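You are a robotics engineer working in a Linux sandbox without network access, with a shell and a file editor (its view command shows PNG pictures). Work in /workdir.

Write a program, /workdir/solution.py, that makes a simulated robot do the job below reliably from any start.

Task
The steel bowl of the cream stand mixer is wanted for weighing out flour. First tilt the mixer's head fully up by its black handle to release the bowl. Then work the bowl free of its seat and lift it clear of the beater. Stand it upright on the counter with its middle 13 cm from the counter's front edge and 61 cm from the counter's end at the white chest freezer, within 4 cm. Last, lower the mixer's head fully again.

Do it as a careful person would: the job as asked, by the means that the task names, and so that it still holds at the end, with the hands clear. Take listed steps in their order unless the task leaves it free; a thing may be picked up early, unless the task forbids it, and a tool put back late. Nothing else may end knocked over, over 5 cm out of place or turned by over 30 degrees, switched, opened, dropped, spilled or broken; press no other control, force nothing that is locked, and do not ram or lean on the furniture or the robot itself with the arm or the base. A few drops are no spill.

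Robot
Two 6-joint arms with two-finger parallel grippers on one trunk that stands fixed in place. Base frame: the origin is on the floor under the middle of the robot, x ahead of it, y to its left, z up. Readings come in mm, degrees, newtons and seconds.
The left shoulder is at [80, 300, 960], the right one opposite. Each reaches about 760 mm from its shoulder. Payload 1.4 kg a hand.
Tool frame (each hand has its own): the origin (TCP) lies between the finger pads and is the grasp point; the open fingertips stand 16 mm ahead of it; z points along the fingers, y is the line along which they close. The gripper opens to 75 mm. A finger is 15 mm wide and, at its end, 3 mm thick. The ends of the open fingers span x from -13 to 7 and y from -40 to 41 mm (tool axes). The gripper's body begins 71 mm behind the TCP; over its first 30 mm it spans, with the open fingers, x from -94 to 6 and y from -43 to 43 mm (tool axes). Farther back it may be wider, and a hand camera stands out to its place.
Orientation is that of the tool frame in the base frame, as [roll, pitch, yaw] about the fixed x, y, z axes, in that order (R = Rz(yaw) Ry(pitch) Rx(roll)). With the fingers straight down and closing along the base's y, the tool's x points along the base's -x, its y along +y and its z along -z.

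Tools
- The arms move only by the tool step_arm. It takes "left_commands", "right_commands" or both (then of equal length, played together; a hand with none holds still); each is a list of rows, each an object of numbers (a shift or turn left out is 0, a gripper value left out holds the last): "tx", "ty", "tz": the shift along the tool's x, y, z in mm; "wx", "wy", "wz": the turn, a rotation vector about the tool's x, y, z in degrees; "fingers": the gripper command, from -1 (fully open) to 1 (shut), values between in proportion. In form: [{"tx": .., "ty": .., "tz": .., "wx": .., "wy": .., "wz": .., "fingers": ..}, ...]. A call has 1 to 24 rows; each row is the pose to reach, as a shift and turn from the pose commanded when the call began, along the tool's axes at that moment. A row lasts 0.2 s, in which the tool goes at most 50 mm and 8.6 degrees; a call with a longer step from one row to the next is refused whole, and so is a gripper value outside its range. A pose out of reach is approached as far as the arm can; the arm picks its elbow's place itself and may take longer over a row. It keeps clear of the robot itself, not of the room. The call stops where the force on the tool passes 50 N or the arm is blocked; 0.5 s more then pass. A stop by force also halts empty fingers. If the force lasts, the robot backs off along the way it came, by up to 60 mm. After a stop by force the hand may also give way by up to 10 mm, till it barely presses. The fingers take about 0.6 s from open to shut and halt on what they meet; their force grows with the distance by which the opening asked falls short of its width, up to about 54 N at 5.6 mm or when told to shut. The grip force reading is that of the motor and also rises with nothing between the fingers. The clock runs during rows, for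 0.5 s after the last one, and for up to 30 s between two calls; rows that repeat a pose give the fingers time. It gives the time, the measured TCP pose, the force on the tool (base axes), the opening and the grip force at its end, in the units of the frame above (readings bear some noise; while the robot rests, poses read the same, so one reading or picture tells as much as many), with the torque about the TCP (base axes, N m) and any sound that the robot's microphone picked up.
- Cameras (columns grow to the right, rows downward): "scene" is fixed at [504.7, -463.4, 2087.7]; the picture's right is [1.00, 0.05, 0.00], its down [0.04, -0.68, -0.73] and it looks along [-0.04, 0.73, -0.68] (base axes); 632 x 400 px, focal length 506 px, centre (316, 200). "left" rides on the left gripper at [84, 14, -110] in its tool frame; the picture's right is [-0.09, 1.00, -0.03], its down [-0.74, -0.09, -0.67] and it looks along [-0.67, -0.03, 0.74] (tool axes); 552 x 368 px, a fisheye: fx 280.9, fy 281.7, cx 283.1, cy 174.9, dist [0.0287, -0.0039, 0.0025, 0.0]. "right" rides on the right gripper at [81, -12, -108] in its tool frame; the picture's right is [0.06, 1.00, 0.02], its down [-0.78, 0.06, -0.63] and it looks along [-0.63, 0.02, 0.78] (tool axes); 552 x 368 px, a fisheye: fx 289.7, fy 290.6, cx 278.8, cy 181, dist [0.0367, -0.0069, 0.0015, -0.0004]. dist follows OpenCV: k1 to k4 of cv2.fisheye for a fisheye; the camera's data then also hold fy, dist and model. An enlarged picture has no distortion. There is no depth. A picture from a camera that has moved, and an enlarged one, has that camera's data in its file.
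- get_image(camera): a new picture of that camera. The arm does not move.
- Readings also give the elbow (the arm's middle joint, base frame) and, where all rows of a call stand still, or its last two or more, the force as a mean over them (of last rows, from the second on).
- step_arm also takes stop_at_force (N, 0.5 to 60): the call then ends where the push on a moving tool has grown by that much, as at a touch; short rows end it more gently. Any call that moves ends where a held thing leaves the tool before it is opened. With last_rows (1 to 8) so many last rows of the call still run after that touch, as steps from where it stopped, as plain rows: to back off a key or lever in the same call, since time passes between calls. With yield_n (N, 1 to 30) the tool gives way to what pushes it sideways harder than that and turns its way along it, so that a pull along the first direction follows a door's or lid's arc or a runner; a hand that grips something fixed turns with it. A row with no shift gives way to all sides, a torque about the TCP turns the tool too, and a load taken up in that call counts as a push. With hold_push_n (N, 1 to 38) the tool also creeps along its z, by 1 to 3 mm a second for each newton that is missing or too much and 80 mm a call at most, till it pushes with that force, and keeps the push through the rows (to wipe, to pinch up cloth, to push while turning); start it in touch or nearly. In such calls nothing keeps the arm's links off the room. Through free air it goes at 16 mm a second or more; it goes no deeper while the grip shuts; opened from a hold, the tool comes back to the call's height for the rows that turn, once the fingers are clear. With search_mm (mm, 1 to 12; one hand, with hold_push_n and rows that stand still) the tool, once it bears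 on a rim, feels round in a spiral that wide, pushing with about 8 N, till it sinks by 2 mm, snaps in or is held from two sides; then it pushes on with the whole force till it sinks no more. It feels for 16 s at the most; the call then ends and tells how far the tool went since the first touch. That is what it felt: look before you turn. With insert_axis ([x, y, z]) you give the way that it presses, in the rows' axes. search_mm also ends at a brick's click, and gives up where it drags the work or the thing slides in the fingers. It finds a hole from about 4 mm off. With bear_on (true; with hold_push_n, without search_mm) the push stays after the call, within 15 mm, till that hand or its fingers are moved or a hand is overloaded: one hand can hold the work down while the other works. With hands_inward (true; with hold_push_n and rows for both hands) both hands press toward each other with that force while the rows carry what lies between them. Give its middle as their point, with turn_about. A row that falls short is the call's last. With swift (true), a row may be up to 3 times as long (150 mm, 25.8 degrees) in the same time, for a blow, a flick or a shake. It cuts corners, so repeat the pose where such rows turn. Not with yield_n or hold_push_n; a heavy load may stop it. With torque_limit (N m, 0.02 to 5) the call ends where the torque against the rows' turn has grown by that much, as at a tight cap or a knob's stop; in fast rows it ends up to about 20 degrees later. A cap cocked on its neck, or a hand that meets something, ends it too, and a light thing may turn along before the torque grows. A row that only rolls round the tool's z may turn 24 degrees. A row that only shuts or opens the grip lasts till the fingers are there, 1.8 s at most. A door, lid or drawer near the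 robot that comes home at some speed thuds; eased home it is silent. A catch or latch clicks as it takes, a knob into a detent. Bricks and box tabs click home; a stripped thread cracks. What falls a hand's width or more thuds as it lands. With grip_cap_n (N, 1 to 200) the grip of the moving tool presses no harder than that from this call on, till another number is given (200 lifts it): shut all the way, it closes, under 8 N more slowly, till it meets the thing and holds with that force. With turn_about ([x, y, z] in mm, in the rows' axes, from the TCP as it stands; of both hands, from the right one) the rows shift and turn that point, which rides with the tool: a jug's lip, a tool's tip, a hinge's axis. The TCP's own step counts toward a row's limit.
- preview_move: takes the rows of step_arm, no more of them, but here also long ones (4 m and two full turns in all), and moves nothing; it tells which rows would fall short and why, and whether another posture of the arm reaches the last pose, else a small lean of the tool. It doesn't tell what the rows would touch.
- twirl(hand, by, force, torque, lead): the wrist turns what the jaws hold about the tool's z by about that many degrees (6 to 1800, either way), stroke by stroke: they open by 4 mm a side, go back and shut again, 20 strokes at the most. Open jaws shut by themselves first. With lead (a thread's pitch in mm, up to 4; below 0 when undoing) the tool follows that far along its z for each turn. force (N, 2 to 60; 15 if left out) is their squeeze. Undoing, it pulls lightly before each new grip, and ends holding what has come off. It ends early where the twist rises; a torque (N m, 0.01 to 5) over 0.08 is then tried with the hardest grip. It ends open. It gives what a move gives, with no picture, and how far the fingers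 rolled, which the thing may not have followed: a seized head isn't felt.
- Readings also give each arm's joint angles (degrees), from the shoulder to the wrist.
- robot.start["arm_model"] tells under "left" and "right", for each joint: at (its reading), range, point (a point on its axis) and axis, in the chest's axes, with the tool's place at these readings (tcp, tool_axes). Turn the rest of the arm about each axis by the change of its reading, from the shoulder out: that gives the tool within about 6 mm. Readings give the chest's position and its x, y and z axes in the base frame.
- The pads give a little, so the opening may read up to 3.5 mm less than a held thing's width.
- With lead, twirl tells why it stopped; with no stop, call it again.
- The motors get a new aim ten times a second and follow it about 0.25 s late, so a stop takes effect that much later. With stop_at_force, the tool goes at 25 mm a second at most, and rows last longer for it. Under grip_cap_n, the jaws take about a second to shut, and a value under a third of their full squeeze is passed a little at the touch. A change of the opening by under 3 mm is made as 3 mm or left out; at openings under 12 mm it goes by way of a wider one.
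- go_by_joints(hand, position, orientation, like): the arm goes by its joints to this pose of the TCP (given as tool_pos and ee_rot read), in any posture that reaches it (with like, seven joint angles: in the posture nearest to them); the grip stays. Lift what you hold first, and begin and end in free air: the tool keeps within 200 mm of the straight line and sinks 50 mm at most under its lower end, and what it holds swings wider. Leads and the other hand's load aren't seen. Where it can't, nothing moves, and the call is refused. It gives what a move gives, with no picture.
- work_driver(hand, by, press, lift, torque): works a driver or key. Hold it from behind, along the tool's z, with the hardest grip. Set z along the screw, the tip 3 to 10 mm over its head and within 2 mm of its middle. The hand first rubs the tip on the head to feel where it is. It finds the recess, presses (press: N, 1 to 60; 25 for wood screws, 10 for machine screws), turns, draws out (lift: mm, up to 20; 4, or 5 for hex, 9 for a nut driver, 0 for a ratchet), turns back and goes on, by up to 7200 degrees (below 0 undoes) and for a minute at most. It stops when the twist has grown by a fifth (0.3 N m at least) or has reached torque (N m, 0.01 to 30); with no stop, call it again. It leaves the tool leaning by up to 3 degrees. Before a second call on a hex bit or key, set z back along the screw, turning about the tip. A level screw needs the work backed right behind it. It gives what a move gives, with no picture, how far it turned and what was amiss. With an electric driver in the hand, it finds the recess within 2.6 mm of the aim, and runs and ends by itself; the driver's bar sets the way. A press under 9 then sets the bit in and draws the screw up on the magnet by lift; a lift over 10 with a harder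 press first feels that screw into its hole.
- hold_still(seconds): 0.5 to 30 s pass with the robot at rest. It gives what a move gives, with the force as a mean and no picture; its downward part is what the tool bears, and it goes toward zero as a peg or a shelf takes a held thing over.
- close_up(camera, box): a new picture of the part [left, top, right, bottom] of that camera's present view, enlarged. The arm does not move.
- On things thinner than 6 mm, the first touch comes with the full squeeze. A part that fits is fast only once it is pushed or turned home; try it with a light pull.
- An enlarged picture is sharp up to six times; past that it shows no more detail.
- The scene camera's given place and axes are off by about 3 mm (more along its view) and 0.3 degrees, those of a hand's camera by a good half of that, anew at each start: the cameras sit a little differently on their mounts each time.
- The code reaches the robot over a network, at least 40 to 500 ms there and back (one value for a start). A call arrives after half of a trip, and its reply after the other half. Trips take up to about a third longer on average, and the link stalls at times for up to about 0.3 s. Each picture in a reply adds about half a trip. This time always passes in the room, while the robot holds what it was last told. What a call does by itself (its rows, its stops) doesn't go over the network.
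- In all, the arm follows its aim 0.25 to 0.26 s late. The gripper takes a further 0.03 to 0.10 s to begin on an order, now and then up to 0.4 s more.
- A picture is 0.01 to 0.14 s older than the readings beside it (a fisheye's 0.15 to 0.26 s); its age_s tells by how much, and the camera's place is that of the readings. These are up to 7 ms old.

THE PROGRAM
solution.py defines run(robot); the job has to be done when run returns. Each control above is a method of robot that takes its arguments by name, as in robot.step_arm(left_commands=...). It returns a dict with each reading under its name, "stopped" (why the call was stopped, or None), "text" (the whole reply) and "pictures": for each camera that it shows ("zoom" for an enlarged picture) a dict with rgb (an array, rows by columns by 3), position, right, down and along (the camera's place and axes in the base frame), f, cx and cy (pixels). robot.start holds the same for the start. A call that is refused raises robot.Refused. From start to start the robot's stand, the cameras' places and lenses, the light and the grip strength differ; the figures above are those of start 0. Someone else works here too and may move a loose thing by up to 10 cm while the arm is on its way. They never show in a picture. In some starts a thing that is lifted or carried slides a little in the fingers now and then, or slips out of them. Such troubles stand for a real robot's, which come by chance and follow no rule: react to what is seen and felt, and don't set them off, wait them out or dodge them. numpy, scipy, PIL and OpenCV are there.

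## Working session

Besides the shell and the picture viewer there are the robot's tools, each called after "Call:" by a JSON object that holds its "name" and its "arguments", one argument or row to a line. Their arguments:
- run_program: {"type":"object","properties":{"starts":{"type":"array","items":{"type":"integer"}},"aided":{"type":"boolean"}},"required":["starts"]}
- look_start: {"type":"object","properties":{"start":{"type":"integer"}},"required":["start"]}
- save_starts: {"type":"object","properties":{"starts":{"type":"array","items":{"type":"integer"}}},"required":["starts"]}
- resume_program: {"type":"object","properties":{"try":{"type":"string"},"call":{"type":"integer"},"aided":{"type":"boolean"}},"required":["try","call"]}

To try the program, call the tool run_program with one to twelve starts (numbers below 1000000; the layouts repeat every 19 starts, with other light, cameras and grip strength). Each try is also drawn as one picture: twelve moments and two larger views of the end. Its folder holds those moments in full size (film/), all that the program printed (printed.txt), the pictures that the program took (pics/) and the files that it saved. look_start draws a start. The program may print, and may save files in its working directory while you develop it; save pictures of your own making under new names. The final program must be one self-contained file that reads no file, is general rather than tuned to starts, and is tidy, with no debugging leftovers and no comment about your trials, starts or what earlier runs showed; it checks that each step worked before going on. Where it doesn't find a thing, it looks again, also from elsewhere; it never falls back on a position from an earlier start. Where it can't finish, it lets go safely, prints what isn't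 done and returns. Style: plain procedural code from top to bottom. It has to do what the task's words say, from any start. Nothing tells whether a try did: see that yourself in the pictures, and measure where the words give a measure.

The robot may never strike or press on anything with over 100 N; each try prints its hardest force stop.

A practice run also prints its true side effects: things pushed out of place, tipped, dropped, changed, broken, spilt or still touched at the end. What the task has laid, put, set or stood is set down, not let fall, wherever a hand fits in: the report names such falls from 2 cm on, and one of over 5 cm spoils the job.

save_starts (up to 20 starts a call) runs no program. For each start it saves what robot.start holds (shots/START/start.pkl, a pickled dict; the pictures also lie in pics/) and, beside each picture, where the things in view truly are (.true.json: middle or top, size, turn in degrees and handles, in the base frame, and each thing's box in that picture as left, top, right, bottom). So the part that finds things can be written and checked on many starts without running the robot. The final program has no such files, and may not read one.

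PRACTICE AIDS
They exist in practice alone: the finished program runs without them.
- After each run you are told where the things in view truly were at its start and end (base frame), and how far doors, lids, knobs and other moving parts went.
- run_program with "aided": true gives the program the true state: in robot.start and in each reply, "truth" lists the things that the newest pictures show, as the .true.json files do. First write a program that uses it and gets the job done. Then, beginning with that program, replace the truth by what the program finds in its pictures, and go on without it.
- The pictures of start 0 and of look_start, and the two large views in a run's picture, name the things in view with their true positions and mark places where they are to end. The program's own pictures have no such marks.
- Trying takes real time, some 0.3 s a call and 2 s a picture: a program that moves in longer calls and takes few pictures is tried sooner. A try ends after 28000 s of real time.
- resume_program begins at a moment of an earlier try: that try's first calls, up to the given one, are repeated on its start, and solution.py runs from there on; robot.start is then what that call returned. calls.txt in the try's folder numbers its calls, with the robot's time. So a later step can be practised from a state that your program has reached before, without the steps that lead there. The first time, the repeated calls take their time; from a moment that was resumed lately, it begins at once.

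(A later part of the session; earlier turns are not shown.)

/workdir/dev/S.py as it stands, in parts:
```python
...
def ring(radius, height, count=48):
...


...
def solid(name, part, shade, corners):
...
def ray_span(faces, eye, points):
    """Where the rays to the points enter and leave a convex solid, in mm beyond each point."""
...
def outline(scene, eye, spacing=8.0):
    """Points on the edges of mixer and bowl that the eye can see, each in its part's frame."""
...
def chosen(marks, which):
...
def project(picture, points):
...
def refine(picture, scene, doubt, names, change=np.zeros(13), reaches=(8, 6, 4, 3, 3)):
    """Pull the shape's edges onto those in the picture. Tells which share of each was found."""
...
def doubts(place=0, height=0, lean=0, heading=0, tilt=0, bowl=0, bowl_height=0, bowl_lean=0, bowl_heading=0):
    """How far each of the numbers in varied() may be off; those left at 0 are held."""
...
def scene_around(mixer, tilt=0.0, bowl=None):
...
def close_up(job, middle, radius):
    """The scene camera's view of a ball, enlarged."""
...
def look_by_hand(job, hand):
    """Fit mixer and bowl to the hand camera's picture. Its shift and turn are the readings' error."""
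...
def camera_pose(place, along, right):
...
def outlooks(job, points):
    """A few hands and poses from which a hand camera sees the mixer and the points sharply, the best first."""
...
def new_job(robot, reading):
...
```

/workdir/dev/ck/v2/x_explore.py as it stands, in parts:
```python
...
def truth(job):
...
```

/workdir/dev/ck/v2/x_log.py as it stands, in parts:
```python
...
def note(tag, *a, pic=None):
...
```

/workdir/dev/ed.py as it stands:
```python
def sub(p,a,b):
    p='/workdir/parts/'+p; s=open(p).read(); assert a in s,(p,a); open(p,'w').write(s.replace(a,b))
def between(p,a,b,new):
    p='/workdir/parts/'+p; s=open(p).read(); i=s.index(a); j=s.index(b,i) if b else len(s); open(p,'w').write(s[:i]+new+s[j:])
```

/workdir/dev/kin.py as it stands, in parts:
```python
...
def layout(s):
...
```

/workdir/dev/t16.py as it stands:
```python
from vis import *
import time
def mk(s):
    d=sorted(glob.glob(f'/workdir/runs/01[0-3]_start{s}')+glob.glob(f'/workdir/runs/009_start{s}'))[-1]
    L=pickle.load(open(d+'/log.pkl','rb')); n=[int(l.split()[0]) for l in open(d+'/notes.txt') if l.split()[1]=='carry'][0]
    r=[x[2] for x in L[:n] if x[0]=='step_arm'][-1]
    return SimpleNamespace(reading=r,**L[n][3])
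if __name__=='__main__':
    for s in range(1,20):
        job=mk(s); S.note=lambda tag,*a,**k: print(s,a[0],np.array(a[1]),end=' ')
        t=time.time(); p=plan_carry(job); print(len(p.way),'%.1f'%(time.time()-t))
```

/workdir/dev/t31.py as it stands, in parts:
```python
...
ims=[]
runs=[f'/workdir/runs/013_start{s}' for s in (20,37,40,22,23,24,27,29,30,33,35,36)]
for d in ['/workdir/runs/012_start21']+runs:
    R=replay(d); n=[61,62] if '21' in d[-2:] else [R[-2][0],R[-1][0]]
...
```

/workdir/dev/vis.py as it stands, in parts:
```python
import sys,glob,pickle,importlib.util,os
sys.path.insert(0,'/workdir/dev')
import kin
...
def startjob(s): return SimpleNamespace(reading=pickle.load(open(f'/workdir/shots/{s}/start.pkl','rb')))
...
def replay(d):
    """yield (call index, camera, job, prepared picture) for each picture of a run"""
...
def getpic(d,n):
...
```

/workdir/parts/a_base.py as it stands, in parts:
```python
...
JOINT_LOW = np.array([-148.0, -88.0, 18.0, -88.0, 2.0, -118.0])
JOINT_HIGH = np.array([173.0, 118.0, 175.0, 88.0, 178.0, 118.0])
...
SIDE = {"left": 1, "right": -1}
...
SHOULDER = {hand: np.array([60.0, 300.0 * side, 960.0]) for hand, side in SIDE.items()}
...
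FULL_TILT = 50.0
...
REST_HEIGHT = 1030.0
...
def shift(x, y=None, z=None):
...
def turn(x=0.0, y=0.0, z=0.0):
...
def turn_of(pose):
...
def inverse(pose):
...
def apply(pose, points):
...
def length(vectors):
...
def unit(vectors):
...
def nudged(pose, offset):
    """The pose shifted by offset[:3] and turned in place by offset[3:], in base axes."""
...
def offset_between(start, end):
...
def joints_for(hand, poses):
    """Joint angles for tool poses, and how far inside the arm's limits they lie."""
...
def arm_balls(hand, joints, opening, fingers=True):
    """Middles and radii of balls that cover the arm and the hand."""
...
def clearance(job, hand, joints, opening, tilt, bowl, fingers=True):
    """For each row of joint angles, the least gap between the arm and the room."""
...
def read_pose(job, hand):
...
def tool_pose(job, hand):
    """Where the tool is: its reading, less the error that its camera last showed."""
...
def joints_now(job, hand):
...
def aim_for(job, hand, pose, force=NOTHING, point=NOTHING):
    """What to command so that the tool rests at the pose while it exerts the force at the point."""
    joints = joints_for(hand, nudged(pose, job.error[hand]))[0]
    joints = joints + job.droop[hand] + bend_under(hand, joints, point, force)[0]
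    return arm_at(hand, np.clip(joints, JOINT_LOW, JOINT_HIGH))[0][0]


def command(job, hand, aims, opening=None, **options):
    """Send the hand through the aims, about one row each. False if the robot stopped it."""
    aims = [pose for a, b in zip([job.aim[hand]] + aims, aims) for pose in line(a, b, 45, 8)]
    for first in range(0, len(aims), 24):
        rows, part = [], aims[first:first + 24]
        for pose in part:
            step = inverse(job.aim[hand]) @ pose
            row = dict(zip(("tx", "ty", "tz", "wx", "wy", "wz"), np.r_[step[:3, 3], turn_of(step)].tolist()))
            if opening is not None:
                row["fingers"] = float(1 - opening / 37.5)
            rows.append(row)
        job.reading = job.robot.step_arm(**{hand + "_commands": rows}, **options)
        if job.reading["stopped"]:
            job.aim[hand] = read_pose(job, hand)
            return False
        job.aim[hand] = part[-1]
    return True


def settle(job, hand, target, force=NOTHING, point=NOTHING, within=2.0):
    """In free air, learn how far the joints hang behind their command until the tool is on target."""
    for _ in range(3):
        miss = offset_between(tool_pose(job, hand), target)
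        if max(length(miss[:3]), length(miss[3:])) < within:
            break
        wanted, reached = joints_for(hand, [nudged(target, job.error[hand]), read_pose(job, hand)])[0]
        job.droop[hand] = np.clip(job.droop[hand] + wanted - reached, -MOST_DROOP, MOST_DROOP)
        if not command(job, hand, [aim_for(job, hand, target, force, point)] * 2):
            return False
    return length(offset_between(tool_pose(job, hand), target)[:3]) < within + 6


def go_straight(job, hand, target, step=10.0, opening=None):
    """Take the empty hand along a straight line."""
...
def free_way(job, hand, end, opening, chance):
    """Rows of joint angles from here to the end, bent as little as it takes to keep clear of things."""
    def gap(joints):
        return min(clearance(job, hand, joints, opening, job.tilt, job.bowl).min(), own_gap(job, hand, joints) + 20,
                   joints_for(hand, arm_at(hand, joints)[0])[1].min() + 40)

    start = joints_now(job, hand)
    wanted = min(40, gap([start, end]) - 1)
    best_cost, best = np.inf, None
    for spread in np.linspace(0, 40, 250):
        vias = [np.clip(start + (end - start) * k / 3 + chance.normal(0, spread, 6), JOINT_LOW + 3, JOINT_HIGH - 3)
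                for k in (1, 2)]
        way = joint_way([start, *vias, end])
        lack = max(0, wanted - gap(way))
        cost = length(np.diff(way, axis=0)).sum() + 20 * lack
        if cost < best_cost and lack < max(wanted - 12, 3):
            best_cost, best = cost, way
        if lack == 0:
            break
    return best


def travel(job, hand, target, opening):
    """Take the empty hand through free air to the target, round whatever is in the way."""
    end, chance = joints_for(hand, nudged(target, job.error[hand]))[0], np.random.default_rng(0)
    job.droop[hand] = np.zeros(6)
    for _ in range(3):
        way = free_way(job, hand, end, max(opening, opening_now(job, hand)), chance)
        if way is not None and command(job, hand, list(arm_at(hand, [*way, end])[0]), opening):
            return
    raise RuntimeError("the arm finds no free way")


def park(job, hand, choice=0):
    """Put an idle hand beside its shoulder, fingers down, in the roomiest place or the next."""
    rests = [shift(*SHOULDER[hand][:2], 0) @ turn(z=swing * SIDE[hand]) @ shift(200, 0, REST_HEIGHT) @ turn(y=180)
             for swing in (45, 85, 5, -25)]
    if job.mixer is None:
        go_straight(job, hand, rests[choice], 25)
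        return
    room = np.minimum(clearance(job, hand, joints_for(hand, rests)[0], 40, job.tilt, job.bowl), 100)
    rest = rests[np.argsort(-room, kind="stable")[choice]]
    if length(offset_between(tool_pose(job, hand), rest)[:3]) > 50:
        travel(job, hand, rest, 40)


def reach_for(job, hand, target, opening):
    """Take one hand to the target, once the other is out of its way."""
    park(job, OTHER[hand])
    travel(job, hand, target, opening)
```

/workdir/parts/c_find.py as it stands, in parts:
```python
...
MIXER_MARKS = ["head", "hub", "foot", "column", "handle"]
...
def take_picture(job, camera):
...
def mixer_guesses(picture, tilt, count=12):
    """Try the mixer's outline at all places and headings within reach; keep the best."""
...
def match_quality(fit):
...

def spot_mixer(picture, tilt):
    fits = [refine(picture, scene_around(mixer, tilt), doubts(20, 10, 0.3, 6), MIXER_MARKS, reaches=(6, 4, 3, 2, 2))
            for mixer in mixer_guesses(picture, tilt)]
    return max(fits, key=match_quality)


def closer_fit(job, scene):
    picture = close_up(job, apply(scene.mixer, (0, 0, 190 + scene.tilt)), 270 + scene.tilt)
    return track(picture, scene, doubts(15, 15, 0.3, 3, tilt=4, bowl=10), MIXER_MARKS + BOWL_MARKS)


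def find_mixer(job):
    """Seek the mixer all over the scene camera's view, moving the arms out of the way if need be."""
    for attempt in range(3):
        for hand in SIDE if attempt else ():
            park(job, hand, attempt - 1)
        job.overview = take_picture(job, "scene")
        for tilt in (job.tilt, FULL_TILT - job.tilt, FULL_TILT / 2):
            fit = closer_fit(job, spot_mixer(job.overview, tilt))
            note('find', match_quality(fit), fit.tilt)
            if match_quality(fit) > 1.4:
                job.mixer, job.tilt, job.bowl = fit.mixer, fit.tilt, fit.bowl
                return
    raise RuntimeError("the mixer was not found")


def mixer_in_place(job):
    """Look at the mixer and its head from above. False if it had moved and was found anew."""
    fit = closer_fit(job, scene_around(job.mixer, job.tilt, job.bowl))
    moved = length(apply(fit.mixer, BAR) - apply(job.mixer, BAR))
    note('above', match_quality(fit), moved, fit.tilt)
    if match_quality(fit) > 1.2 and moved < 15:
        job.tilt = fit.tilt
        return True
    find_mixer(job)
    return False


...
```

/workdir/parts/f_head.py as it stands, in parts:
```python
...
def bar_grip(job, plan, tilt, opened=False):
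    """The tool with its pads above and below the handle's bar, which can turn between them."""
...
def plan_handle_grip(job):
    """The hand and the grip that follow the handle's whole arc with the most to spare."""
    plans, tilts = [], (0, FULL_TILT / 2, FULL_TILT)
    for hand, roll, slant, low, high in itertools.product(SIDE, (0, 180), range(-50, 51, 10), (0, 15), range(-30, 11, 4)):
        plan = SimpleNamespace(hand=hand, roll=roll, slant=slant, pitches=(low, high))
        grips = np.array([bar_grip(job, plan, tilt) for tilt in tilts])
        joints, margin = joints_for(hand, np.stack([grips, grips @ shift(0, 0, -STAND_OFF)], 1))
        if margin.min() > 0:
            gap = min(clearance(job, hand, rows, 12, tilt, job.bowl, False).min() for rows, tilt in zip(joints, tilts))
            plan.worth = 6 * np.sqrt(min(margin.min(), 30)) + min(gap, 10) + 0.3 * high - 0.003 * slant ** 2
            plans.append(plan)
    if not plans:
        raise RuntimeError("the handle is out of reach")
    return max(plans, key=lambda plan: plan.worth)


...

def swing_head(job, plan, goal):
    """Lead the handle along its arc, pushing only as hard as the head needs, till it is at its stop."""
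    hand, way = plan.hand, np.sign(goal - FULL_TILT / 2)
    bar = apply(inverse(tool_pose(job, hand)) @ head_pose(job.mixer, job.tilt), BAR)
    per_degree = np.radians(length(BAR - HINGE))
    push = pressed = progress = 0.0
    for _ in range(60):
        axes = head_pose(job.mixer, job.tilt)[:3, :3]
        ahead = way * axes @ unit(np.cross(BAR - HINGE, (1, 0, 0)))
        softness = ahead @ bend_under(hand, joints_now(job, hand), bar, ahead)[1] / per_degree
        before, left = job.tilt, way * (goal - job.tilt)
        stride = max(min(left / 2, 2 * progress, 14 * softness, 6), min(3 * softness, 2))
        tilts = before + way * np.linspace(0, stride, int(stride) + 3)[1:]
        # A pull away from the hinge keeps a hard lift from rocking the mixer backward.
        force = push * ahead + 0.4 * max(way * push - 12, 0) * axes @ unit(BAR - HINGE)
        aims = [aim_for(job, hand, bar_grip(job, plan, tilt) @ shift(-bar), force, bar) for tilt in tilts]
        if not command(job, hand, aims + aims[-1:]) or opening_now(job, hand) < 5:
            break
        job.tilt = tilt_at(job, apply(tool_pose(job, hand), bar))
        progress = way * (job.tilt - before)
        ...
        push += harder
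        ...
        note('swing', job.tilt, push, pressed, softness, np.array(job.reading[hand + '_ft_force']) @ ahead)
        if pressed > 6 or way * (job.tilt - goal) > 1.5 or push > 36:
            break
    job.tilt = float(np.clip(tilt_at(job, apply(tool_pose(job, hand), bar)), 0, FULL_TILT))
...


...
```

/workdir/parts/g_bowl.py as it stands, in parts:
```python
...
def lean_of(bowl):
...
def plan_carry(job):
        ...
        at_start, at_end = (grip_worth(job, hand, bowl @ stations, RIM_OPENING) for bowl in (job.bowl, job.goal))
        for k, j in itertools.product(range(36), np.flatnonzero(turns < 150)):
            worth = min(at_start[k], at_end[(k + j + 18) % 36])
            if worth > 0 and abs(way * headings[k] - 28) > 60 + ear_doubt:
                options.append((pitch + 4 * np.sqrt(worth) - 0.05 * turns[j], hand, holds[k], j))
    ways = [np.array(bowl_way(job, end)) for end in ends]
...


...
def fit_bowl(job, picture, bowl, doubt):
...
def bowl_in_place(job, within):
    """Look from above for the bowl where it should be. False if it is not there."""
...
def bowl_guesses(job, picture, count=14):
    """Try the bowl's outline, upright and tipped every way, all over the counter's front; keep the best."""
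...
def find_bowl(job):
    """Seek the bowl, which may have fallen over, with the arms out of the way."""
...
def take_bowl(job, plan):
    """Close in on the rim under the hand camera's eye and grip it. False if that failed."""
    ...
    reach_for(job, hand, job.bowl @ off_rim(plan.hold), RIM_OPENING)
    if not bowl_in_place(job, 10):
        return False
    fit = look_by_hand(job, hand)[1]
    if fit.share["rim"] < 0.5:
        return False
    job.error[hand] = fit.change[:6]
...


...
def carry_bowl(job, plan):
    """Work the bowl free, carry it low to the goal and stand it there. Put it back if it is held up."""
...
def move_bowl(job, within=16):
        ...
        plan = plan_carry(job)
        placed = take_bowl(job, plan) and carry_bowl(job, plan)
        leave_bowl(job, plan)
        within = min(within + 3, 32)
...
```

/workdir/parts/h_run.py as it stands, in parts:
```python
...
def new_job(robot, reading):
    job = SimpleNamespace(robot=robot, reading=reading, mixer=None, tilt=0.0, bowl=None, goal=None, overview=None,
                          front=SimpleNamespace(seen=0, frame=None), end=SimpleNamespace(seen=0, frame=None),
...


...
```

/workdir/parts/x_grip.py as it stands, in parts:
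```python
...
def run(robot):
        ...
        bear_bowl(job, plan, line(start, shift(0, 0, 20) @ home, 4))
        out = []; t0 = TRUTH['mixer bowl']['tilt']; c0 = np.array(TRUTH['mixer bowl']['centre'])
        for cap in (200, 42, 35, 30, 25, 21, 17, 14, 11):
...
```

```bash
cd /workdir/dev && cat > /tmp/e.py <<'E'
import sys; sys.path.insert(0,'/workdir/dev')
from ed import *
between('a_base.py','''        job.reading = job.robot.step_arm(''','def settle','''        lead = inverse(read_pose(job, hand)) @ job.aim[hand]
        job.reading = job.robot.step_arm(**{hand + "_commands": rows}, **options)
        if job.reading["stopped"]:
            job.aim[hand] = read_pose(job, hand)
            return False
        if "out of reach" in job.reading["text"]:
            job.aim[hand] = read_pose(job, hand) @ lead
            return False
        job.aim[hand] = part[-1]
    return True


''')
sub('a_base.py','False if the robot stopped it.','False if it was stopped or fell short.')
sub('a_base.py','np.clip(joints, JOINT_LOW, JOINT_HIGH)','np.clip(joints, JOINT_LOW + 1, JOINT_HIGH - 1)')
sub('a_base.py','''    end, chance = joints_for(hand, nudged(target, job.error[hand]))[0], np.random.default_rng(0)
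    job.droop[hand] = np.zeros(6)
''','''    end = np.clip(joints_for(hand, nudged(target, job.error[hand]))[0], JOINT_LOW + 2, JOINT_HIGH - 2)
    job.droop[hand], chance = np.zeros(6), np.random.default_rng(0)
''')
sub('a_base.py','''    start = joints_now(job, hand)
''','''    start = np.clip(joints_now(job, hand), JOINT_LOW + 2, JOINT_HIGH - 2)
''')
between('a_base.py','def park','def reach_for','''def hidden_share(job, hand, joints):
    """For each row of joint angles, how much of the work the arm hides from the scene camera."""
    (middles, radii), eye = arm_balls(hand, joints, 40), job.overview["position"]
    work = apply(job.mixer, list(itertools.product(range(-100, 401, 50), range(-280, -79, 50), [120])))
    off_rays = length(np.cross((middles - eye)[:, :, None], unit(work - eye)))
    return (off_rays < radii[:, None]).any(1).mean(1)


def park(job, hand, choice=0):
    """Put an idle hand beside its shoulder, fingers down, where it is least in the way or the next best."""
    rests = [shift(*SHOULDER[hand][:2], 0) @ turn(z=swing * SIDE[hand]) @ shift(210, 0, REST_HEIGHT) @ turn(y=168)
             for swing in (45, 85, 5, -25)]
    if job.mixer is None:
        go_straight(job, hand, rests[choice], 25)
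        return
    joints = joints_for(hand, rests)[0]
    room = np.minimum(clearance(job, hand, joints, 40, job.tilt, job.bowl), 100)
    rest = rests[np.argsort(100 * hidden_share(job, hand, joints) - room, kind="stable")[choice]]
    if length(offset_between(tool_pose(job, hand), rest)[:3]) > 50:
        travel(job, hand, rest, 40)


def failures_near(job, grips):
    """How often a grip much like each of these has already failed."""
    behind = np.array([0, 0, -100, 1])
    return sum((length((grips - failed) @ behind) < 25 for failed in job.failed), np.zeros(np.shape(grips)[:-2]))


''')
sub('h_run.py','goal=None, overview=None,','goal=None, overview=None, failed=[],')
sub('f_head.py','''            plans.append(plan)
''','''            plan.worth -= 10 * failures_near(job, bar_grip(job, plan, job.tilt))
            plans.append(plan)
''')
sub('f_head.py','''            swing_head(job, plan, goal)
''','''            swing_head(job, plan, goal)
        else:
            job.failed.append(bar_grip(job, plan, job.tilt))
''')
sub('f_head.py','''    push = pressed = progress = 0.0
''','''    push = pressed = progress = 0.0
    click_due = way < 0
''')
sub('f_head.py','''        if pressed > 6 or way * (job.tilt - goal) > 1.5 or push > 36:
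''','''        click_due = click_due and "click" not in job.reading["text"]
        at_stop = pressed > 18 if click_due else pressed > 6 or way * (job.tilt - goal) > 1.5
        if at_stop or push > 36:
''')
sub('g_bowl.py','''    if not bowl_in_place(job, 10):
        return False
    fit = look_by_hand(job, hand)[1]
    if fit.share["rim"] < 0.5:
''','''    fit = look_by_hand(job, hand)[1]
    if fit.share["rim"] < 0.55 or length(fit.change[:3]) > 40 or length(fit.change[7:10]) > 18:
''')
sub('g_bowl.py','''        for k, j in itertools.product(range(36)''','''        merit = pitch - 15 * failures_near(job, job.bowl @ holds)
        for k, j in itertools.product(range(36)''')
sub('g_bowl.py','(pitch + 4 * np.sqrt(worth)','(merit[k] + 4 * np.sqrt(worth)')
sub('g_bowl.py','''        placed = take_bowl(job, plan) and carry_bowl(job, plan)
''','''        taken = take_bowl(job, plan)
        if not taken:
            job.failed.append(job.bowl @ plan.hold)
        placed = taken and carry_bowl(job, plan)
''')
E
python /tmp/e.py
cat > t37.py <<'E'
from vis import *
cases=[(f'013_start{s}',None) for s in (20,37,40,22,23,24,27,29,30,33,35,36)]+[('012_start21',61),('018_start30',14),('018_start30',18),('017_start40',14),('017_start40',23)]
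for d,n in cases:
    d='/workdir/runs/'+d; n=n or replay(d)[-2][0]
    cam,job,wide=getpic(d,n); b=job.truth['mixer bowl']
    fits=[fit_bowl(job,wide,g,doubts(bowl=10,bowl_height=4,bowl_lean=4)) for g in bowl_guesses(job,wide)]
    ok=[abs(lean_of(f.bowl)-b['tilt'])<5 and length(apply(f.bowl,(0,0,75))-b['centre'])<35 for f in fits]
    sh=lambda f:'%.0f:%.2f/%.2f/%.2f'%(lean_of(f.bowl),*f.share.values())
    print(d[-11:],n,'RIGHT',[sh(f) for f in sorted([f for f,o in zip(fits,ok) if o],key=bowl_quality)[-1:]],'WRONG',*[sh(f) for f in sorted([f for f,o in zip(fits,ok) if not o],key=bowl_quality)[::-1][:3]])
E
python t37.py
```

```text
013_start20 60 RIGHT ['44:1.00/0.94/0.00'] WRONG 43:1.00/0.23/0.00 42:1.00/0.21/0.00 44:0.76/0.31/0.00
013_start37 66 RIGHT ['45:0.91/0.89/0.64'] WRONG 26:0.63/0.39/0.30 74:0.57/0.58/0.00 74:0.53/0.56/0.00
013_start40 61 RIGHT ['44:0.97/0.83/0.00'] WRONG 64:0.83/0.70/0.00 64:0.77/0.53/0.00 74:0.64/0.53/0.00
013_start22 61 RIGHT [] WRONG 77:0.83/0.34/0.00 77:0.77/0.32/0.00 76:0.78/0.29/0.00
013_start23 66 RIGHT ['1:0.99/0.88/0.16'] WRONG 47:0.68/0.59/0.28 47:0.64/0.54/0.33 71:0.56/0.73/0.00
013_start24 66 RIGHT ['2:1.00/0.84/0.44'] WRONG 42:0.70/0.50/0.42 15:0.46/0.91/0.00 76:0.46/0.78/0.00
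013_start27 63 RIGHT ['0:1.00/0.86/0.52'] WRONG 27:0.57/0.91/0.42 45:0.61/0.66/0.30 41:0.66/0.57/0.23
013_start29 63 RIGHT ['1:0.98/0.93/0.94'] WRONG 41:0.57/0.89/0.12 42:0.60/0.64/0.18 42:0.51/0.82/0.17
013_start30 57 RIGHT [] WRONG 74:0.71/0.56/0.00 73:0.67/0.26/0.00 45:0.53/0.43/0.00
013_start33 68 RIGHT ['1:1.00/0.91/0.00'] WRONG 68:0.97/0.50/0.00 69:0.94/0.48/0.00 70:0.91/0.52/0.00
013_start35 65 RIGHT ['2:1.00/0.91/0.64'] WRONG 41:0.62/0.71/0.33 41:0.64/0.22/0.05 69:0.43/0.59/0.00
013_start36 66 RIGHT ['1:0.94/0.93/0.84'] WRONG 39:0.54/0.94/0.28 25:0.59/0.50/0.53 47:0.59/0.57/0.27
012_start21 61 RIGHT ['44:0.99/0.96/0.91'] WRONG 35:0.66/0.88/0.20 27:0.90/0.00/0.25 23:0.86/0.00/0.10
018_start30 14 RIGHT ['2:0.93/0.94/0.08'] WRONG 22:0.65/0.79/0.00 72:0.56/0.76/0.00 44:0.58/0.37/0.00
018_start30 18 RIGHT [] WRONG 40:1.00/0.33/0.00 44:0.45/0.70/0.00 72:0.49/0.56/0.00
017_start40 14 RIGHT ['44:0.98/0.84/0.00'] WRONG 64:0.71/0.82/0.00 64:0.71/0.82/0.00 64:0.69/0.80/0.00
017_start40 23 RIGHT ['44:0.97/0.84/0.00'] WRONG 64:0.71/0.78/0.00 64:0.69/0.80/0.00 64:0.69/0.75/0.00
```

```bash
cd /workdir/dev && cat > /tmp/e.py <<'E'
import sys; sys.path.insert(0,'/workdir/dev')
from ed import *
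between('g_bowl.py','def find_bowl','def holds_bowl','''def find_bowl(job):
    """Seek the bowl, which may have fallen over, with the arms out of the way."""
    for choice in range(3):
        for hand in SIDE:
            park(job, hand, choice)
        picture = close_up(job, apply(job.goal, (-110, 20, 90)), 380)
        fits = [fit_bowl(job, picture, guess, doubts(bowl=10, bowl_height=4, bowl_lean=4))
                for guess in bowl_guesses(job, picture)]
        matches = [fit.share["rim"] * fit.share["belly"] for fit in fits]
        note('sought', max(matches), (inverse(job.mixer) @ fits[np.argmax(matches)].bowl)[:3, 3], lean_of(fits[np.argmax(matches)].bowl), pic=(picture, fits[np.argmax(matches)]))
        if max(matches) > 0.7 - 0.08 * choice:
            job.bowl = fits[np.argmax(matches)].bowl
            if bowl_in_place(job, 15):
                return
    raise RuntimeError("the bowl was not found on the counter")


''')
E
python /tmp/e.py; sed -i "s/extra = \[l for l in r\['text'\].split('\\\\n') if 'sound' in l.lower()\]/extra = [l[:200] for l in r['text'].split('\\\\n') if any(w in l for w in ('thud', 'crack', 'out of reach', 'leant'))]/" ../parts/x_log.py; grep -n "extra =" ../parts/x_log.py; sed -i "s/return SimpleNamespace(reading=r,\*\*L\[n\]\[3\])/return SimpleNamespace(reading=r,**{**L[n][3],'failed':[]})/" t16.py; python t16.py | head -3
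cat > /tmp/a.py <<'E'
import sys; sys.path.insert(0,'/workdir/dev')
from t16 import *
for s in range(1,20):
    job=mk(s); 
    if s==13: continue
    job.overview=startjob(s).reading['pictures']['scene']; o=[]
    for hand in SIDE:
        rests = [shift(*SHOULDER[hand][:2], 0) @ turn(z=swing * SIDE[hand]) @ shift(210, 0, REST_HEIGHT) @ turn(y=168) for swing in (45, 85, 5, -25)]
        q,m=joints_for(hand,rests); room=np.minimum(clearance(job,hand,q,40,job.tilt,job.bowl),100); h=100*hidden_share(job,hand,q)
        o.append('%s %s'%(hand[0],(h-room).round().astype(int)))
    print(s,*o)
print(q[0],m)
E
python /tmp/a.py; ./build.sh dev
```

```text
34:            extra = [l[:200] for l in r['text'].split('\n') if any(w in l for w in ('thud', 'crack', 'out of reach', 'leant'))]
1 left [ 50.  -37.6   1.  -30.   16. ] 27 0.4
2 left [  25.  -124.7    1.    40.    16. ] 26 0.4
3 right [  45.  -143.    -1.   -10.     9.5] 26 0.4
1 l [-100 -100 -100  -86] r [-100 -100  -73  -73]
2 l [-100 -100 -100 -100] r [-100 -100 -100 -100]
3 l [-100 -100 -100 -100] r [ -84 -100  -84  -89]
4 l [ -91 -100  -96 -100] r [-100 -100 -100 -100]
5 l [-100 -100  -87  -85] r [-100 -100 -100 -100]
6 l [-100 -100 -100 -100] r [-100 -100  -84  -87]
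7 l [-100 -100  -91 -100] r [-100 -100 -100 -100]
8 l [-100 -100 -100 -100] r [-100 -100  -95  -95]
9 l [-100 -100  -93  -75] r [-100 -100 -100  -96]
10 l [-100 -100 -100 -100] r [ -96 -100 -100 -100]
11 l [-100 -100 -100 -100] r [ -71  -85  -90 -100]
12 l [-100 -100  -93  -77] r [-100 -100 -100  -98]
14 l [  -7  -57  -87 -100] r [-100 -100 -100 -100]
15 l [ -79 -100  -96 -100] r [-100 -100 -100 -100]
16 l [-100 -100 -100 -100] r [ -76  -96  -98 -100]
17 l [-100 -100 -100 -100] r [-100 -100 -100 -100]
18 l [-100 -100 -100  -96] r [-100 -100  -96  -87]
19 l [-73 -98 -78 -95] r [-100 -100 -100 -100]
[-45.  -13.7 104.2  77.5  90.    0. ] [10.5 10.5 10.5 10.5]
1348 solution.py
```

Call:
{"name": "resume_program", "arguments": {
  "try": "013_start40",
  "call": 60,
  "aided": true
}}

```text
start 40: the program ran to its end; ended at 290 s after 87 calls; force stops 0; side effects: none; picture: runs/019_start40/film.png
truly, at the start (base frame, mm): stand mixer head middle [669.0, 386.0, 1161.0], turned to -0.0 degrees (shut 0.0, open 50.0); mixer bowl middle [603.0, 296.0, 991.0], turned -53.0 degrees; pantry counter top [781.0, -125.0, 875.0], turned -52.0 degrees; flour drawer middle [568.0, 347.0, 739.0], slid to 0.0 (shut 0.0, open 407.0); stand mixer beater middle [606.0, 336.0, 1007.0], turned to 0.0 degrees (shut 0.0, open 180.0); stand mixer middle [661.0, 380.0, 987.0], turned -52.0 degrees
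truly, at the end (base frame, mm): stand mixer head middle [669.0, 386.0, 1161.0], turned to -0.0 degrees (shut 0.0, open 50.0); mixer bowl middle [709.0, 27.0, 950.0], turned -70.0 degrees; pantry counter top [781.0, -125.0, 875.0], turned -52.0 degrees
truly, parts that move: stand mixer head turns from 0 (shut) to 50 (open) degrees: -0 at the start, -0 to 50 on the way, -0 at the end; flour drawer slides from 0 (shut) to 407 (open) mm: 0 at the start, 0 to 0 on the way, 0 at the end; stand mixer beater turns from 0 (shut) to 180 (open) degrees: 0 at the start, 0 to 0 on the way, 0 at the end; blender speed dial turns from 0 (shut) to 120 (open) degrees: 0 at the start, 0 to 0 on the way, 0 at the end; stand mixer speed dial turns from 0 (shut) to 120 (open) degrees: 0 at the start, 0 to 0 on the way, 0 at the end; blender drive turns from 0 (shut) to 180 (open) degrees: -0 at the start, -0 to -0 on the way, -0 at the end; dill seed drawer slides from 0 (shut) to 139 (open) mm: 25.4 at the start, 25.4 to 25.4 on the way, 25.4 at the end; first twine drawer slides from 0 (shut) to 407 (open) mm: 0 at the start, 0 to 0 on the way, 0 at the end
Done: the head is down and the bowl stands 11 mm from its measured place.
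```

```bash
cd /workdir/dev && mkdir -p ck/v3 && cp ../parts/[a-h]_*.py ck/v3/; cat > /tmp/a.py <<'E'
import sys; sys.path.insert(0,'/workdir/dev')
from vis import *
rows=[]
for s in range(62):
    if not os.path.exists(f'/workdir/shots/{s}/start.pkl'): continue
    o,yaw=kin.layout(s%19); M=shift(o)@turn(z=yaw); pic=startjob(s).reading['pictures']['scene']; eye=apply(inverse(M),pic['position'])
    bl=solid('b','b',0,np.vstack([ring(85,0),ring(70,385)])+[220,60,0]); out=[]
    for B in (shift(0,-100,41),shift(300,-180,0)):
      for tilt in (50,0):
        m=outline(scene_around(M,tilt,M@B),pic['position']); m=chosen(m,m.name=='rim'); P=apply(B,m.point)
        e,l=ray_span(bl.faces,eye,P); px=project(pic,apply(M,P)); inside=(px>3).all(1)&(px<np.array(pic['rgb'].shape[1::-1])-3).all(1)
        out.append((len(P),int((~((e<l)&(e<0))&inside).sum())))
    rows.append((min(out[0][1],out[2][1],out[3][1]),s,eye.round(-1).astype(int).tolist(),out))
for r in sorted(rows)[:8]: print(r)
E=np.array([r[2] for r in rows]); print(E.min(0),E.max(0))
E
python /tmp/a.py
```

```text
(81, 48, [660, -150, 1140], [(87, 87), (55, 55), (87, 81), (87, 81)])
(87, 0, [690, -750, 1210], [(87, 87), (61, 61), (87, 87), (87, 87)])
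(87, 1, [940, -580, 890], [(87, 87), (64, 64), (87, 87), (87, 87)])
(87, 2, [650, -570, 1170], [(87, 87), (60, 60), (87, 87), (87, 87)])
(87, 3, [200, -890, 1030], [(87, 87), (64, 64), (87, 87), (87, 87)])
(87, 4, [-610, -430, 1070], [(87, 87), (58, 58), (87, 87), (87, 87)])
(87, 5, [-380, -620, 1020], [(87, 87), (60, 60), (87, 87), (87, 87)])
(87, 6, [1110, -590, 1280], [(87, 87), (60, 60), (87, 87), (87, 87)])
[ -950 -1060   820] [1110 -110 1410]
```

```bash
cd /workdir/dev && cat > /tmp/e.py <<'E'
import sys; sys.path.insert(0,'/workdir/dev')
from ed import *
sub('a_base.py','for swing in (45, 85, 5, -25)]','for swing in (45, 5, -25, 85)]')
sub('a_base.py','''    rest = rests[np.argsort(100 * hidden_share(job, hand, joints) - room, kind="stable")[choice]]''','''    rest = rests[np.argsort(100 * hidden_share(job, hand, joints) - room + (0, 10, 12, 20))[choice]]''')
between('c_find.py','def spot_mixer','def closer_fit','''def spot_mixer(picture, tilt):
    """The best match in a whole picture, as an upright mixer. A hand's camera may be some degrees off."""
    doubt = doubts(20, 20, 3, 6) if picture.get("model") == "fisheye" else doubts(20, 10, 0.3, 6)
    fits = [refine(picture, scene_around(mixer, tilt), doubt, MIXER_MARKS, reaches=(6, 4, 3, 2, 2))
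            for mixer in mixer_guesses(picture, tilt)]
    mixer = max(fits, key=match_quality).mixer
    return scene_around(shift(mixer[:3, 3]) @ turn(z=turn_of(mixer)[2]), tilt)


''')
between('c_find.py','def find_mixer','def mixer_in_place','''def mixer_views(job):
    """Pictures to seek the mixer in: from above, again with the arms moved, and from the hands."""
    job.overview = take_picture(job, "scene")
    yield job.overview
    for choice in (0, 2, 3):
        for hand in SIDE:
            park(job, hand, choice)
        job.overview = take_picture(job, "scene")
        yield job.overview
        for hand in SIDE:
            yield take_picture(job, hand)


def find_mixer(job):
    for picture in mixer_views(job):
        for tilt in (job.tilt, FULL_TILT - job.tilt, FULL_TILT / 2):
            fit = closer_fit(job, spot_mixer(picture, tilt))
            note('find', match_quality(fit), fit.tilt)
            if match_quality(fit) > 1.4:
                job.mixer, job.tilt, job.bowl = fit.mixer, fit.tilt, fit.bowl
                return
    raise RuntimeError("the mixer was not found")


''')
between('g_bowl.py','def find_bowl','def holds_bowl','''def bowl_views(job):
    """Pictures to seek the bowl in: from above with the arms out of the way, then from the hands."""
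    for choice in range(3):
        for hand in SIDE:
            park(job, hand, choice)
        yield close_up(job, apply(job.goal, (-110, 20, 90)), 380)
    for hand, pose in outlooks(job, apply(job.goal, list(itertools.product(range(-300, 201, 50), (-100, 0, 100), [70])))):
        reach_for(job, hand, pose, 75)
        picture, fit = look_by_hand(job, hand)
        camera = job.mixer @ inverse(fit.mixer) @ camera_pose(picture["position"], picture["along"], picture["right"])
        yield dict(picture, **dict(zip(("right", "down", "along", "position"), camera[:3].T)))


def find_bowl(job):
    """Seek the bowl, which may have fallen over."""
    for picture in bowl_views(job):
        fits = [fit_bowl(job, picture, guess, doubts(bowl=10, bowl_height=4, bowl_lean=4))
                for guess in bowl_guesses(job, picture)]
        matches = [fit.share["rim"] * fit.share["belly"] for fit in fits]
        note('sought', max(matches), (inverse(job.mixer) @ fits[np.argmax(matches)].bowl)[:3, 3], lean_of(fits[np.argmax(matches)].bowl), pic=(picture, fits[np.argmax(matches)]))
        if max(matches) > 0.65:
            job.bowl = fits[np.argmax(matches)].bowl
            if bowl_in_place(job, 20):
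                return
    raise RuntimeError("the bowl was not found on the counter")


''')
E
python /tmp/e.py
cat > ../parts/x_views.py <<'E'


def run(robot):
    job = new_job(robot, robot.start)
    for hand in SIDE:
        here = read_pose(job, hand)
        go_straight(job, hand, shift(0, 0, max(REST_HEIGHT - 20 - here[2, 3], 0)) @ here, 25)
    out = []
    for picture in mixer_views(job):
        out.append('%.1f' % match_quality(closer_fit(job, spot_mixer(picture, 0))))
    print(*out)
E
./build.sh dev parts/x_views.py
```

```text
1381 solution.py
```

Call:
{"name": "run_program", "arguments": {
  "starts": [39,42,48,52,56],
  "aided": true
}}

```text
start 39: the program ran to its end; ended at 20 s after 11 calls; force stops 0; side effects: none; picture: runs/020_start39/film.png
truly, at the start (base frame, mm): stand mixer head middle [641.0, 176.0, 1165.0], turned to -0.0 degrees (shut 0.0, open 50.0); mixer bowl middle [514.0, 154.0, 995.0], turned -93.0 degrees; first twine drawer middle [536.0, -310.0, 719.0], slid to 0.0 (shut 0.0, open 407.0); sponge middle [604.0, -309.0, 896.0]; flour drawer middle [537.0, 206.0, 743.0], slid to 0.0 (shut 0.0, open 407.0); stand mixer beater middle [560.0, 175.0, 1011.0], turned to 0.0 degrees (shut 0.0, open 180.0); second twine drawer middle [536.0, -310.0, 537.0], slid to 0.0 (shut 0.0, open 407.0); stand mixer middle [630.0, 175.0, 991.0], turned -90.0 degrees
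truly, at the end (base frame, mm): stand mixer head middle [641.0, 176.0, 1165.0], turned to -0.0 degrees (shut 0.0, open 50.0); mixer bowl middle [514.0, 154.0, 995.0], turned -93.0 degrees; pantry counter top [414.0, -296.0, 880.0], turned -90.0 degrees; sponge middle [604.0, -309.0, 896.0]; stand mixer beater middle [560.0, 175.0, 1011.0], turned to 0.0 degrees (shut 0.0, open 180.0)
truly, parts that move: stand mixer head turns from 0 (shut) to 50 (open) degrees: -0 at the start, -0 to -0 on the way, -0 at the end; first twine drawer slides from 0 (shut) to 407 (open) mm: 0 at the start, 0 to 0 on the way, 0 at the end; flour drawer slides from 0 (shut) to 407 (open) mm: 0 at the start, 0 to 0 on the way, 0 at the end; stand mixer beater turns from 0 (shut) to 180 (open) degrees: 0 at the start, 0 to 0 on the way, 0 at the end; second twine drawer slides from 0 (shut) to 407 (open) mm: 0 at the start, 0 to 0 on the way, 0 at the end
solution.py:674: RuntimeWarning: Mean of empty slice.
  + sample(light - 1, project(picture, inside + grid[:, None])).mean(1)
  ret = um.true_divide(
Traceback (most recent call last):
  File "solution.py", line 1377, in run
    _run(Proxy(robot))
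    ~~~~^^^^^^^^^^^^^^
  File "solution.py", line 1331, in run
    out.append('%.1f' % match_quality(closer_fit(job, spot_mixer(picture, 0))))
                                                      ~~~~~~~~~~^^^^^^^^^^^^
  File "solution.py", line 689, in spot_mixer
    mixer = max(fits, key=match_quality).mixer
            ~~~^^^^^^^^^^^^^^^^^^^^^^^^^
ValueError: max() iterable argument is empty

start 42: the program ran to its end; ended at 67 s after 28 calls; force stops 0; side effects: none; picture: runs/020_start42/film.png
truly, at the start (base frame, mm): stand mixer head middle [610.0, 562.0, 1174.0], turned to -0.0 degrees (shut 0.0, open 50.0); mixer bowl middle [548.0, 453.0, 1004.0], turned -43.0 degrees; pantry counter top [806.0, 76.0, 889.0], turned -42.0 degrees; flour drawer middle [478.0, 462.0, 753.0], slid to 58.5 (shut 0.0, open 407.0); stand mixer beater middle [556.0, 501.0, 1020.0], turned to 0.0 degrees (shut 0.0, open 180.0); stand mixer middle [603.0, 554.0, 1001.0], turned -42.0 degrees
truly, at the end (base frame, mm): stand mixer head middle [610.0, 562.0, 1174.0], turned to -0.0 degrees (shut 0.0, open 50.0); mixer bowl middle [548.0, 453.0, 1004.0], turned -43.0 degrees
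truly, parts that move: stand mixer head turns from 0 (shut) to 50 (open) degrees: -0 at the start, -0 to -0 on the way, -0 at the end; flour drawer slides from 0 (shut) to 407 (open) mm: 58.5 at the start, 58.5 to 58.5 on the way, 58.5 at the end; stand mixer beater turns from 0 (shut) to 180 (open) degrees: 0 at the start, 0 to 0 on the way, 0 at the end; blender speed dial turns from 0 (shut) to 120 (open) degrees: 0 at the start, 0 to 0 on the way, 0 at the end
solution.py:674: RuntimeWarning: Mean of empty slice.
  + sample(light - 1, project(picture, inside + grid[:, None])).mean(1)
  ret = um.true_divide(
2.0 2.1 0.4 0.0 2.0 0.0 0.0 2.0 0.0 0.6

start 48: the program ran to its end; ended at 57 s after 28 calls; force stops 0; side effects: none; picture: runs/020_start48/film.png
truly, at the start (base frame, mm): stand mixer head middle [633.0, -518.0, 1174.0], turned to -0.0 degrees (shut 0.0, open 50.0); mixer bowl middle [538.0, -463.0, 1004.0], turned -135.0 degrees; flour drawer middle [519.0, -371.0, 752.0], slid to 79.9 (shut 0.0, open 407.0); stand mixer beater middle [573.0, -464.0, 1020.0], turned to 0.0 degrees (shut 0.0, open 180.0); blender speed dial middle [452.0, -651.0, 973.0], turned to 0.0 degrees (shut 0.0, open 120.0); stand mixer middle [625.0, -511.0, 1000.0], turned -132.0 degrees
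truly, at the end (base frame, mm): stand mixer head middle [633.0, -518.0, 1174.0], turned to -0.0 degrees (shut 0.0, open 50.0); mixer bowl middle [538.0, -463.0, 1004.0], turned -135.0 degrees; pantry counter top [145.0, -709.0, 888.0], turned -132.0 degrees; blender speed dial middle [452.0, -651.0, 973.0], turned to 0.0 degrees (shut 0.0, open 120.0); sponge middle [286.0, -832.0, 904.0]; first twine drawer middle [225.0, -803.0, 728.0], slid to 0.0 (shut 0.0, open 407.0)
truly, parts that move: stand mixer head turns from 0 (shut) to 50 (open) degrees: -0 at the start, -0 to -0 on the way, -0 at the end; flour drawer slides from 0 (shut) to 407 (open) mm: 79.9 at the start, 79.9 to 79.9 on the way, 79.9 at the end; stand mixer beater turns from 0 (shut) to 180 (open) degrees: 0 at the start, 0 to 0 on the way, 0 at the end; blender speed dial turns from 0 (shut) to 120 (open) degrees: 0 at the start, 0 to 0 on the way, 0 at the end; first twine drawer slides from 0 (shut) to 407 (open) mm: 0 at the start, 0 to 0 on the way, 0 at the end
solution.py:674: RuntimeWarning: Mean of empty slice.
  + sample(light - 1, project(picture, inside + grid[:, None])).mean(1)
  ret = um.true_divide(
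2.1 1.9 0.1 0.0 2.2 0.4 0.1 2.0 0.0 0.3

start 52: the program ran to its end; ended at 48 s after 28 calls; force stops 0; side effects: none; picture: runs/020_start52/film.png
truly, at the start (base frame, mm): stand mixer head middle [370.0, 734.0, 1174.0], turned to -0.0 degrees (shut 0.0, open 50.0); mixer bowl middle [306.0, 645.0, 1004.0], turned -42.0 degrees; pantry counter top [533.0, 236.0, 888.0], turned -46.0 degrees; blender speed dial middle [493.0, 546.0, 973.0], turned to 0.0 degrees (shut 0.0, open 120.0); first twine drawer middle [631.0, 311.0, 728.0], slid to 0.0 (shut 0.0, open 407.0); sponge middle [701.0, 433.0, 904.0]
truly, at the end (base frame, mm): stand mixer head middle [370.0, 734.0, 1174.0], turned to -0.0 degrees (shut 0.0, open 50.0); mixer bowl middle [306.0, 645.0, 1004.0], turned -42.0 degrees; stand mixer beater middle [313.0, 677.0, 1020.0], turned to 0.0 degrees (shut 0.0, open 180.0); flour drawer middle [274.0, 684.0, 752.0], slid to 0.0 (shut 0.0, open 407.0); stand mixer middle [363.0, 726.0, 1000.0], turned -46.0 degrees; blender speed dial middle [493.0, 546.0, 973.0], turned to 0.0 degrees (shut 0.0, open 120.0); empty can middle [216.0, -901.0, 899.0], turned -174.0 degrees
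truly, parts that move: stand mixer head turns from 0 (shut) to 50 (open) degrees: -0 at the start, -0 to -0 on the way, -0 at the end; blender speed dial turns from 0 (shut) to 120 (open) degrees: 0 at the start, 0 to 0 on the way, 0 at the end; first twine drawer slides from 0 (shut) to 407 (open) mm: 0 at the start, 0 to 0 on the way, 0 at the end; stand mixer beater turns from 0 (shut) to 180 (open) degrees: 0 at the start, 0 to 0 on the way, 0 at the end; flour drawer slides from 0 (shut) to 407 (open) mm: 0 at the start, 0 to 0 on the way, 0 at the end; stand mixer speed dial turns from 0 (shut) to 120 (open) degrees: 0 at the start, 0 to 0 on the way, 0 at the end
1.9 1.9 0.5 0.0 2.1 0.0 0.3 1.9 0.5 0.0

start 56: the program ran to its end; ended at 53 s after 28 calls; force stops 0; side effects: none; picture: runs/020_start56/film.png
truly, at the start (base frame, mm): stand mixer head middle [653.0, -118.0, 1162.0], turned to -0.0 degrees (shut 0.0, open 50.0); mixer bowl middle [548.0, -131.0, 992.0], turned -93.0 degrees; pantry counter top [372.0, -560.0, 877.0], turned -96.0 degrees; blender speed dial middle [585.0, -332.0, 961.0], turned to 0.0 degrees (shut 0.0, open 120.0); sponge middle [593.0, -555.0, 893.0]; first twine drawer middle [491.0, -589.0, 716.0], slid to 0.0 (shut 0.0, open 407.0)
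truly, at the end (base frame, mm): stand mixer head middle [653.0, -118.0, 1162.0], turned to -0.0 degrees (shut 0.0, open 50.0); mixer bowl middle [548.0, -131.0, 992.0], turned -93.0 degrees; pantry counter top [372.0, -560.0, 877.0], turned -96.0 degrees
truly, parts that move: stand mixer head turns from 0 (shut) to 50 (open) degrees: -0 at the start, -0 to -0 on the way, -0 at the end; blender speed dial turns from 0 (shut) to 120 (open) degrees: 0 at the start, 0 to 0 on the way, 0 at the end; first twine drawer slides from 0 (shut) to 407 (open) mm: 0 at the start, 0 to 0 on the way, 0 at the end; stand mixer beater turns from 0 (shut) to 180 (open) degrees: 0 at the start, 0 to 0 on the way, 0 at the end; flour drawer slides from 0 (shut) to 407 (open) mm: 0 at the start, 0 to 0 on the way, 0 at the end
solution.py:674: RuntimeWarning: Mean of empty slice.
  + sample(light - 1, project(picture, inside + grid[:, None])).mean(1)
  ret = um.true_divide(
2.2 2.2 0.7 0.3 2.2 0.0 0.4 2.3 0.7 0.0
```

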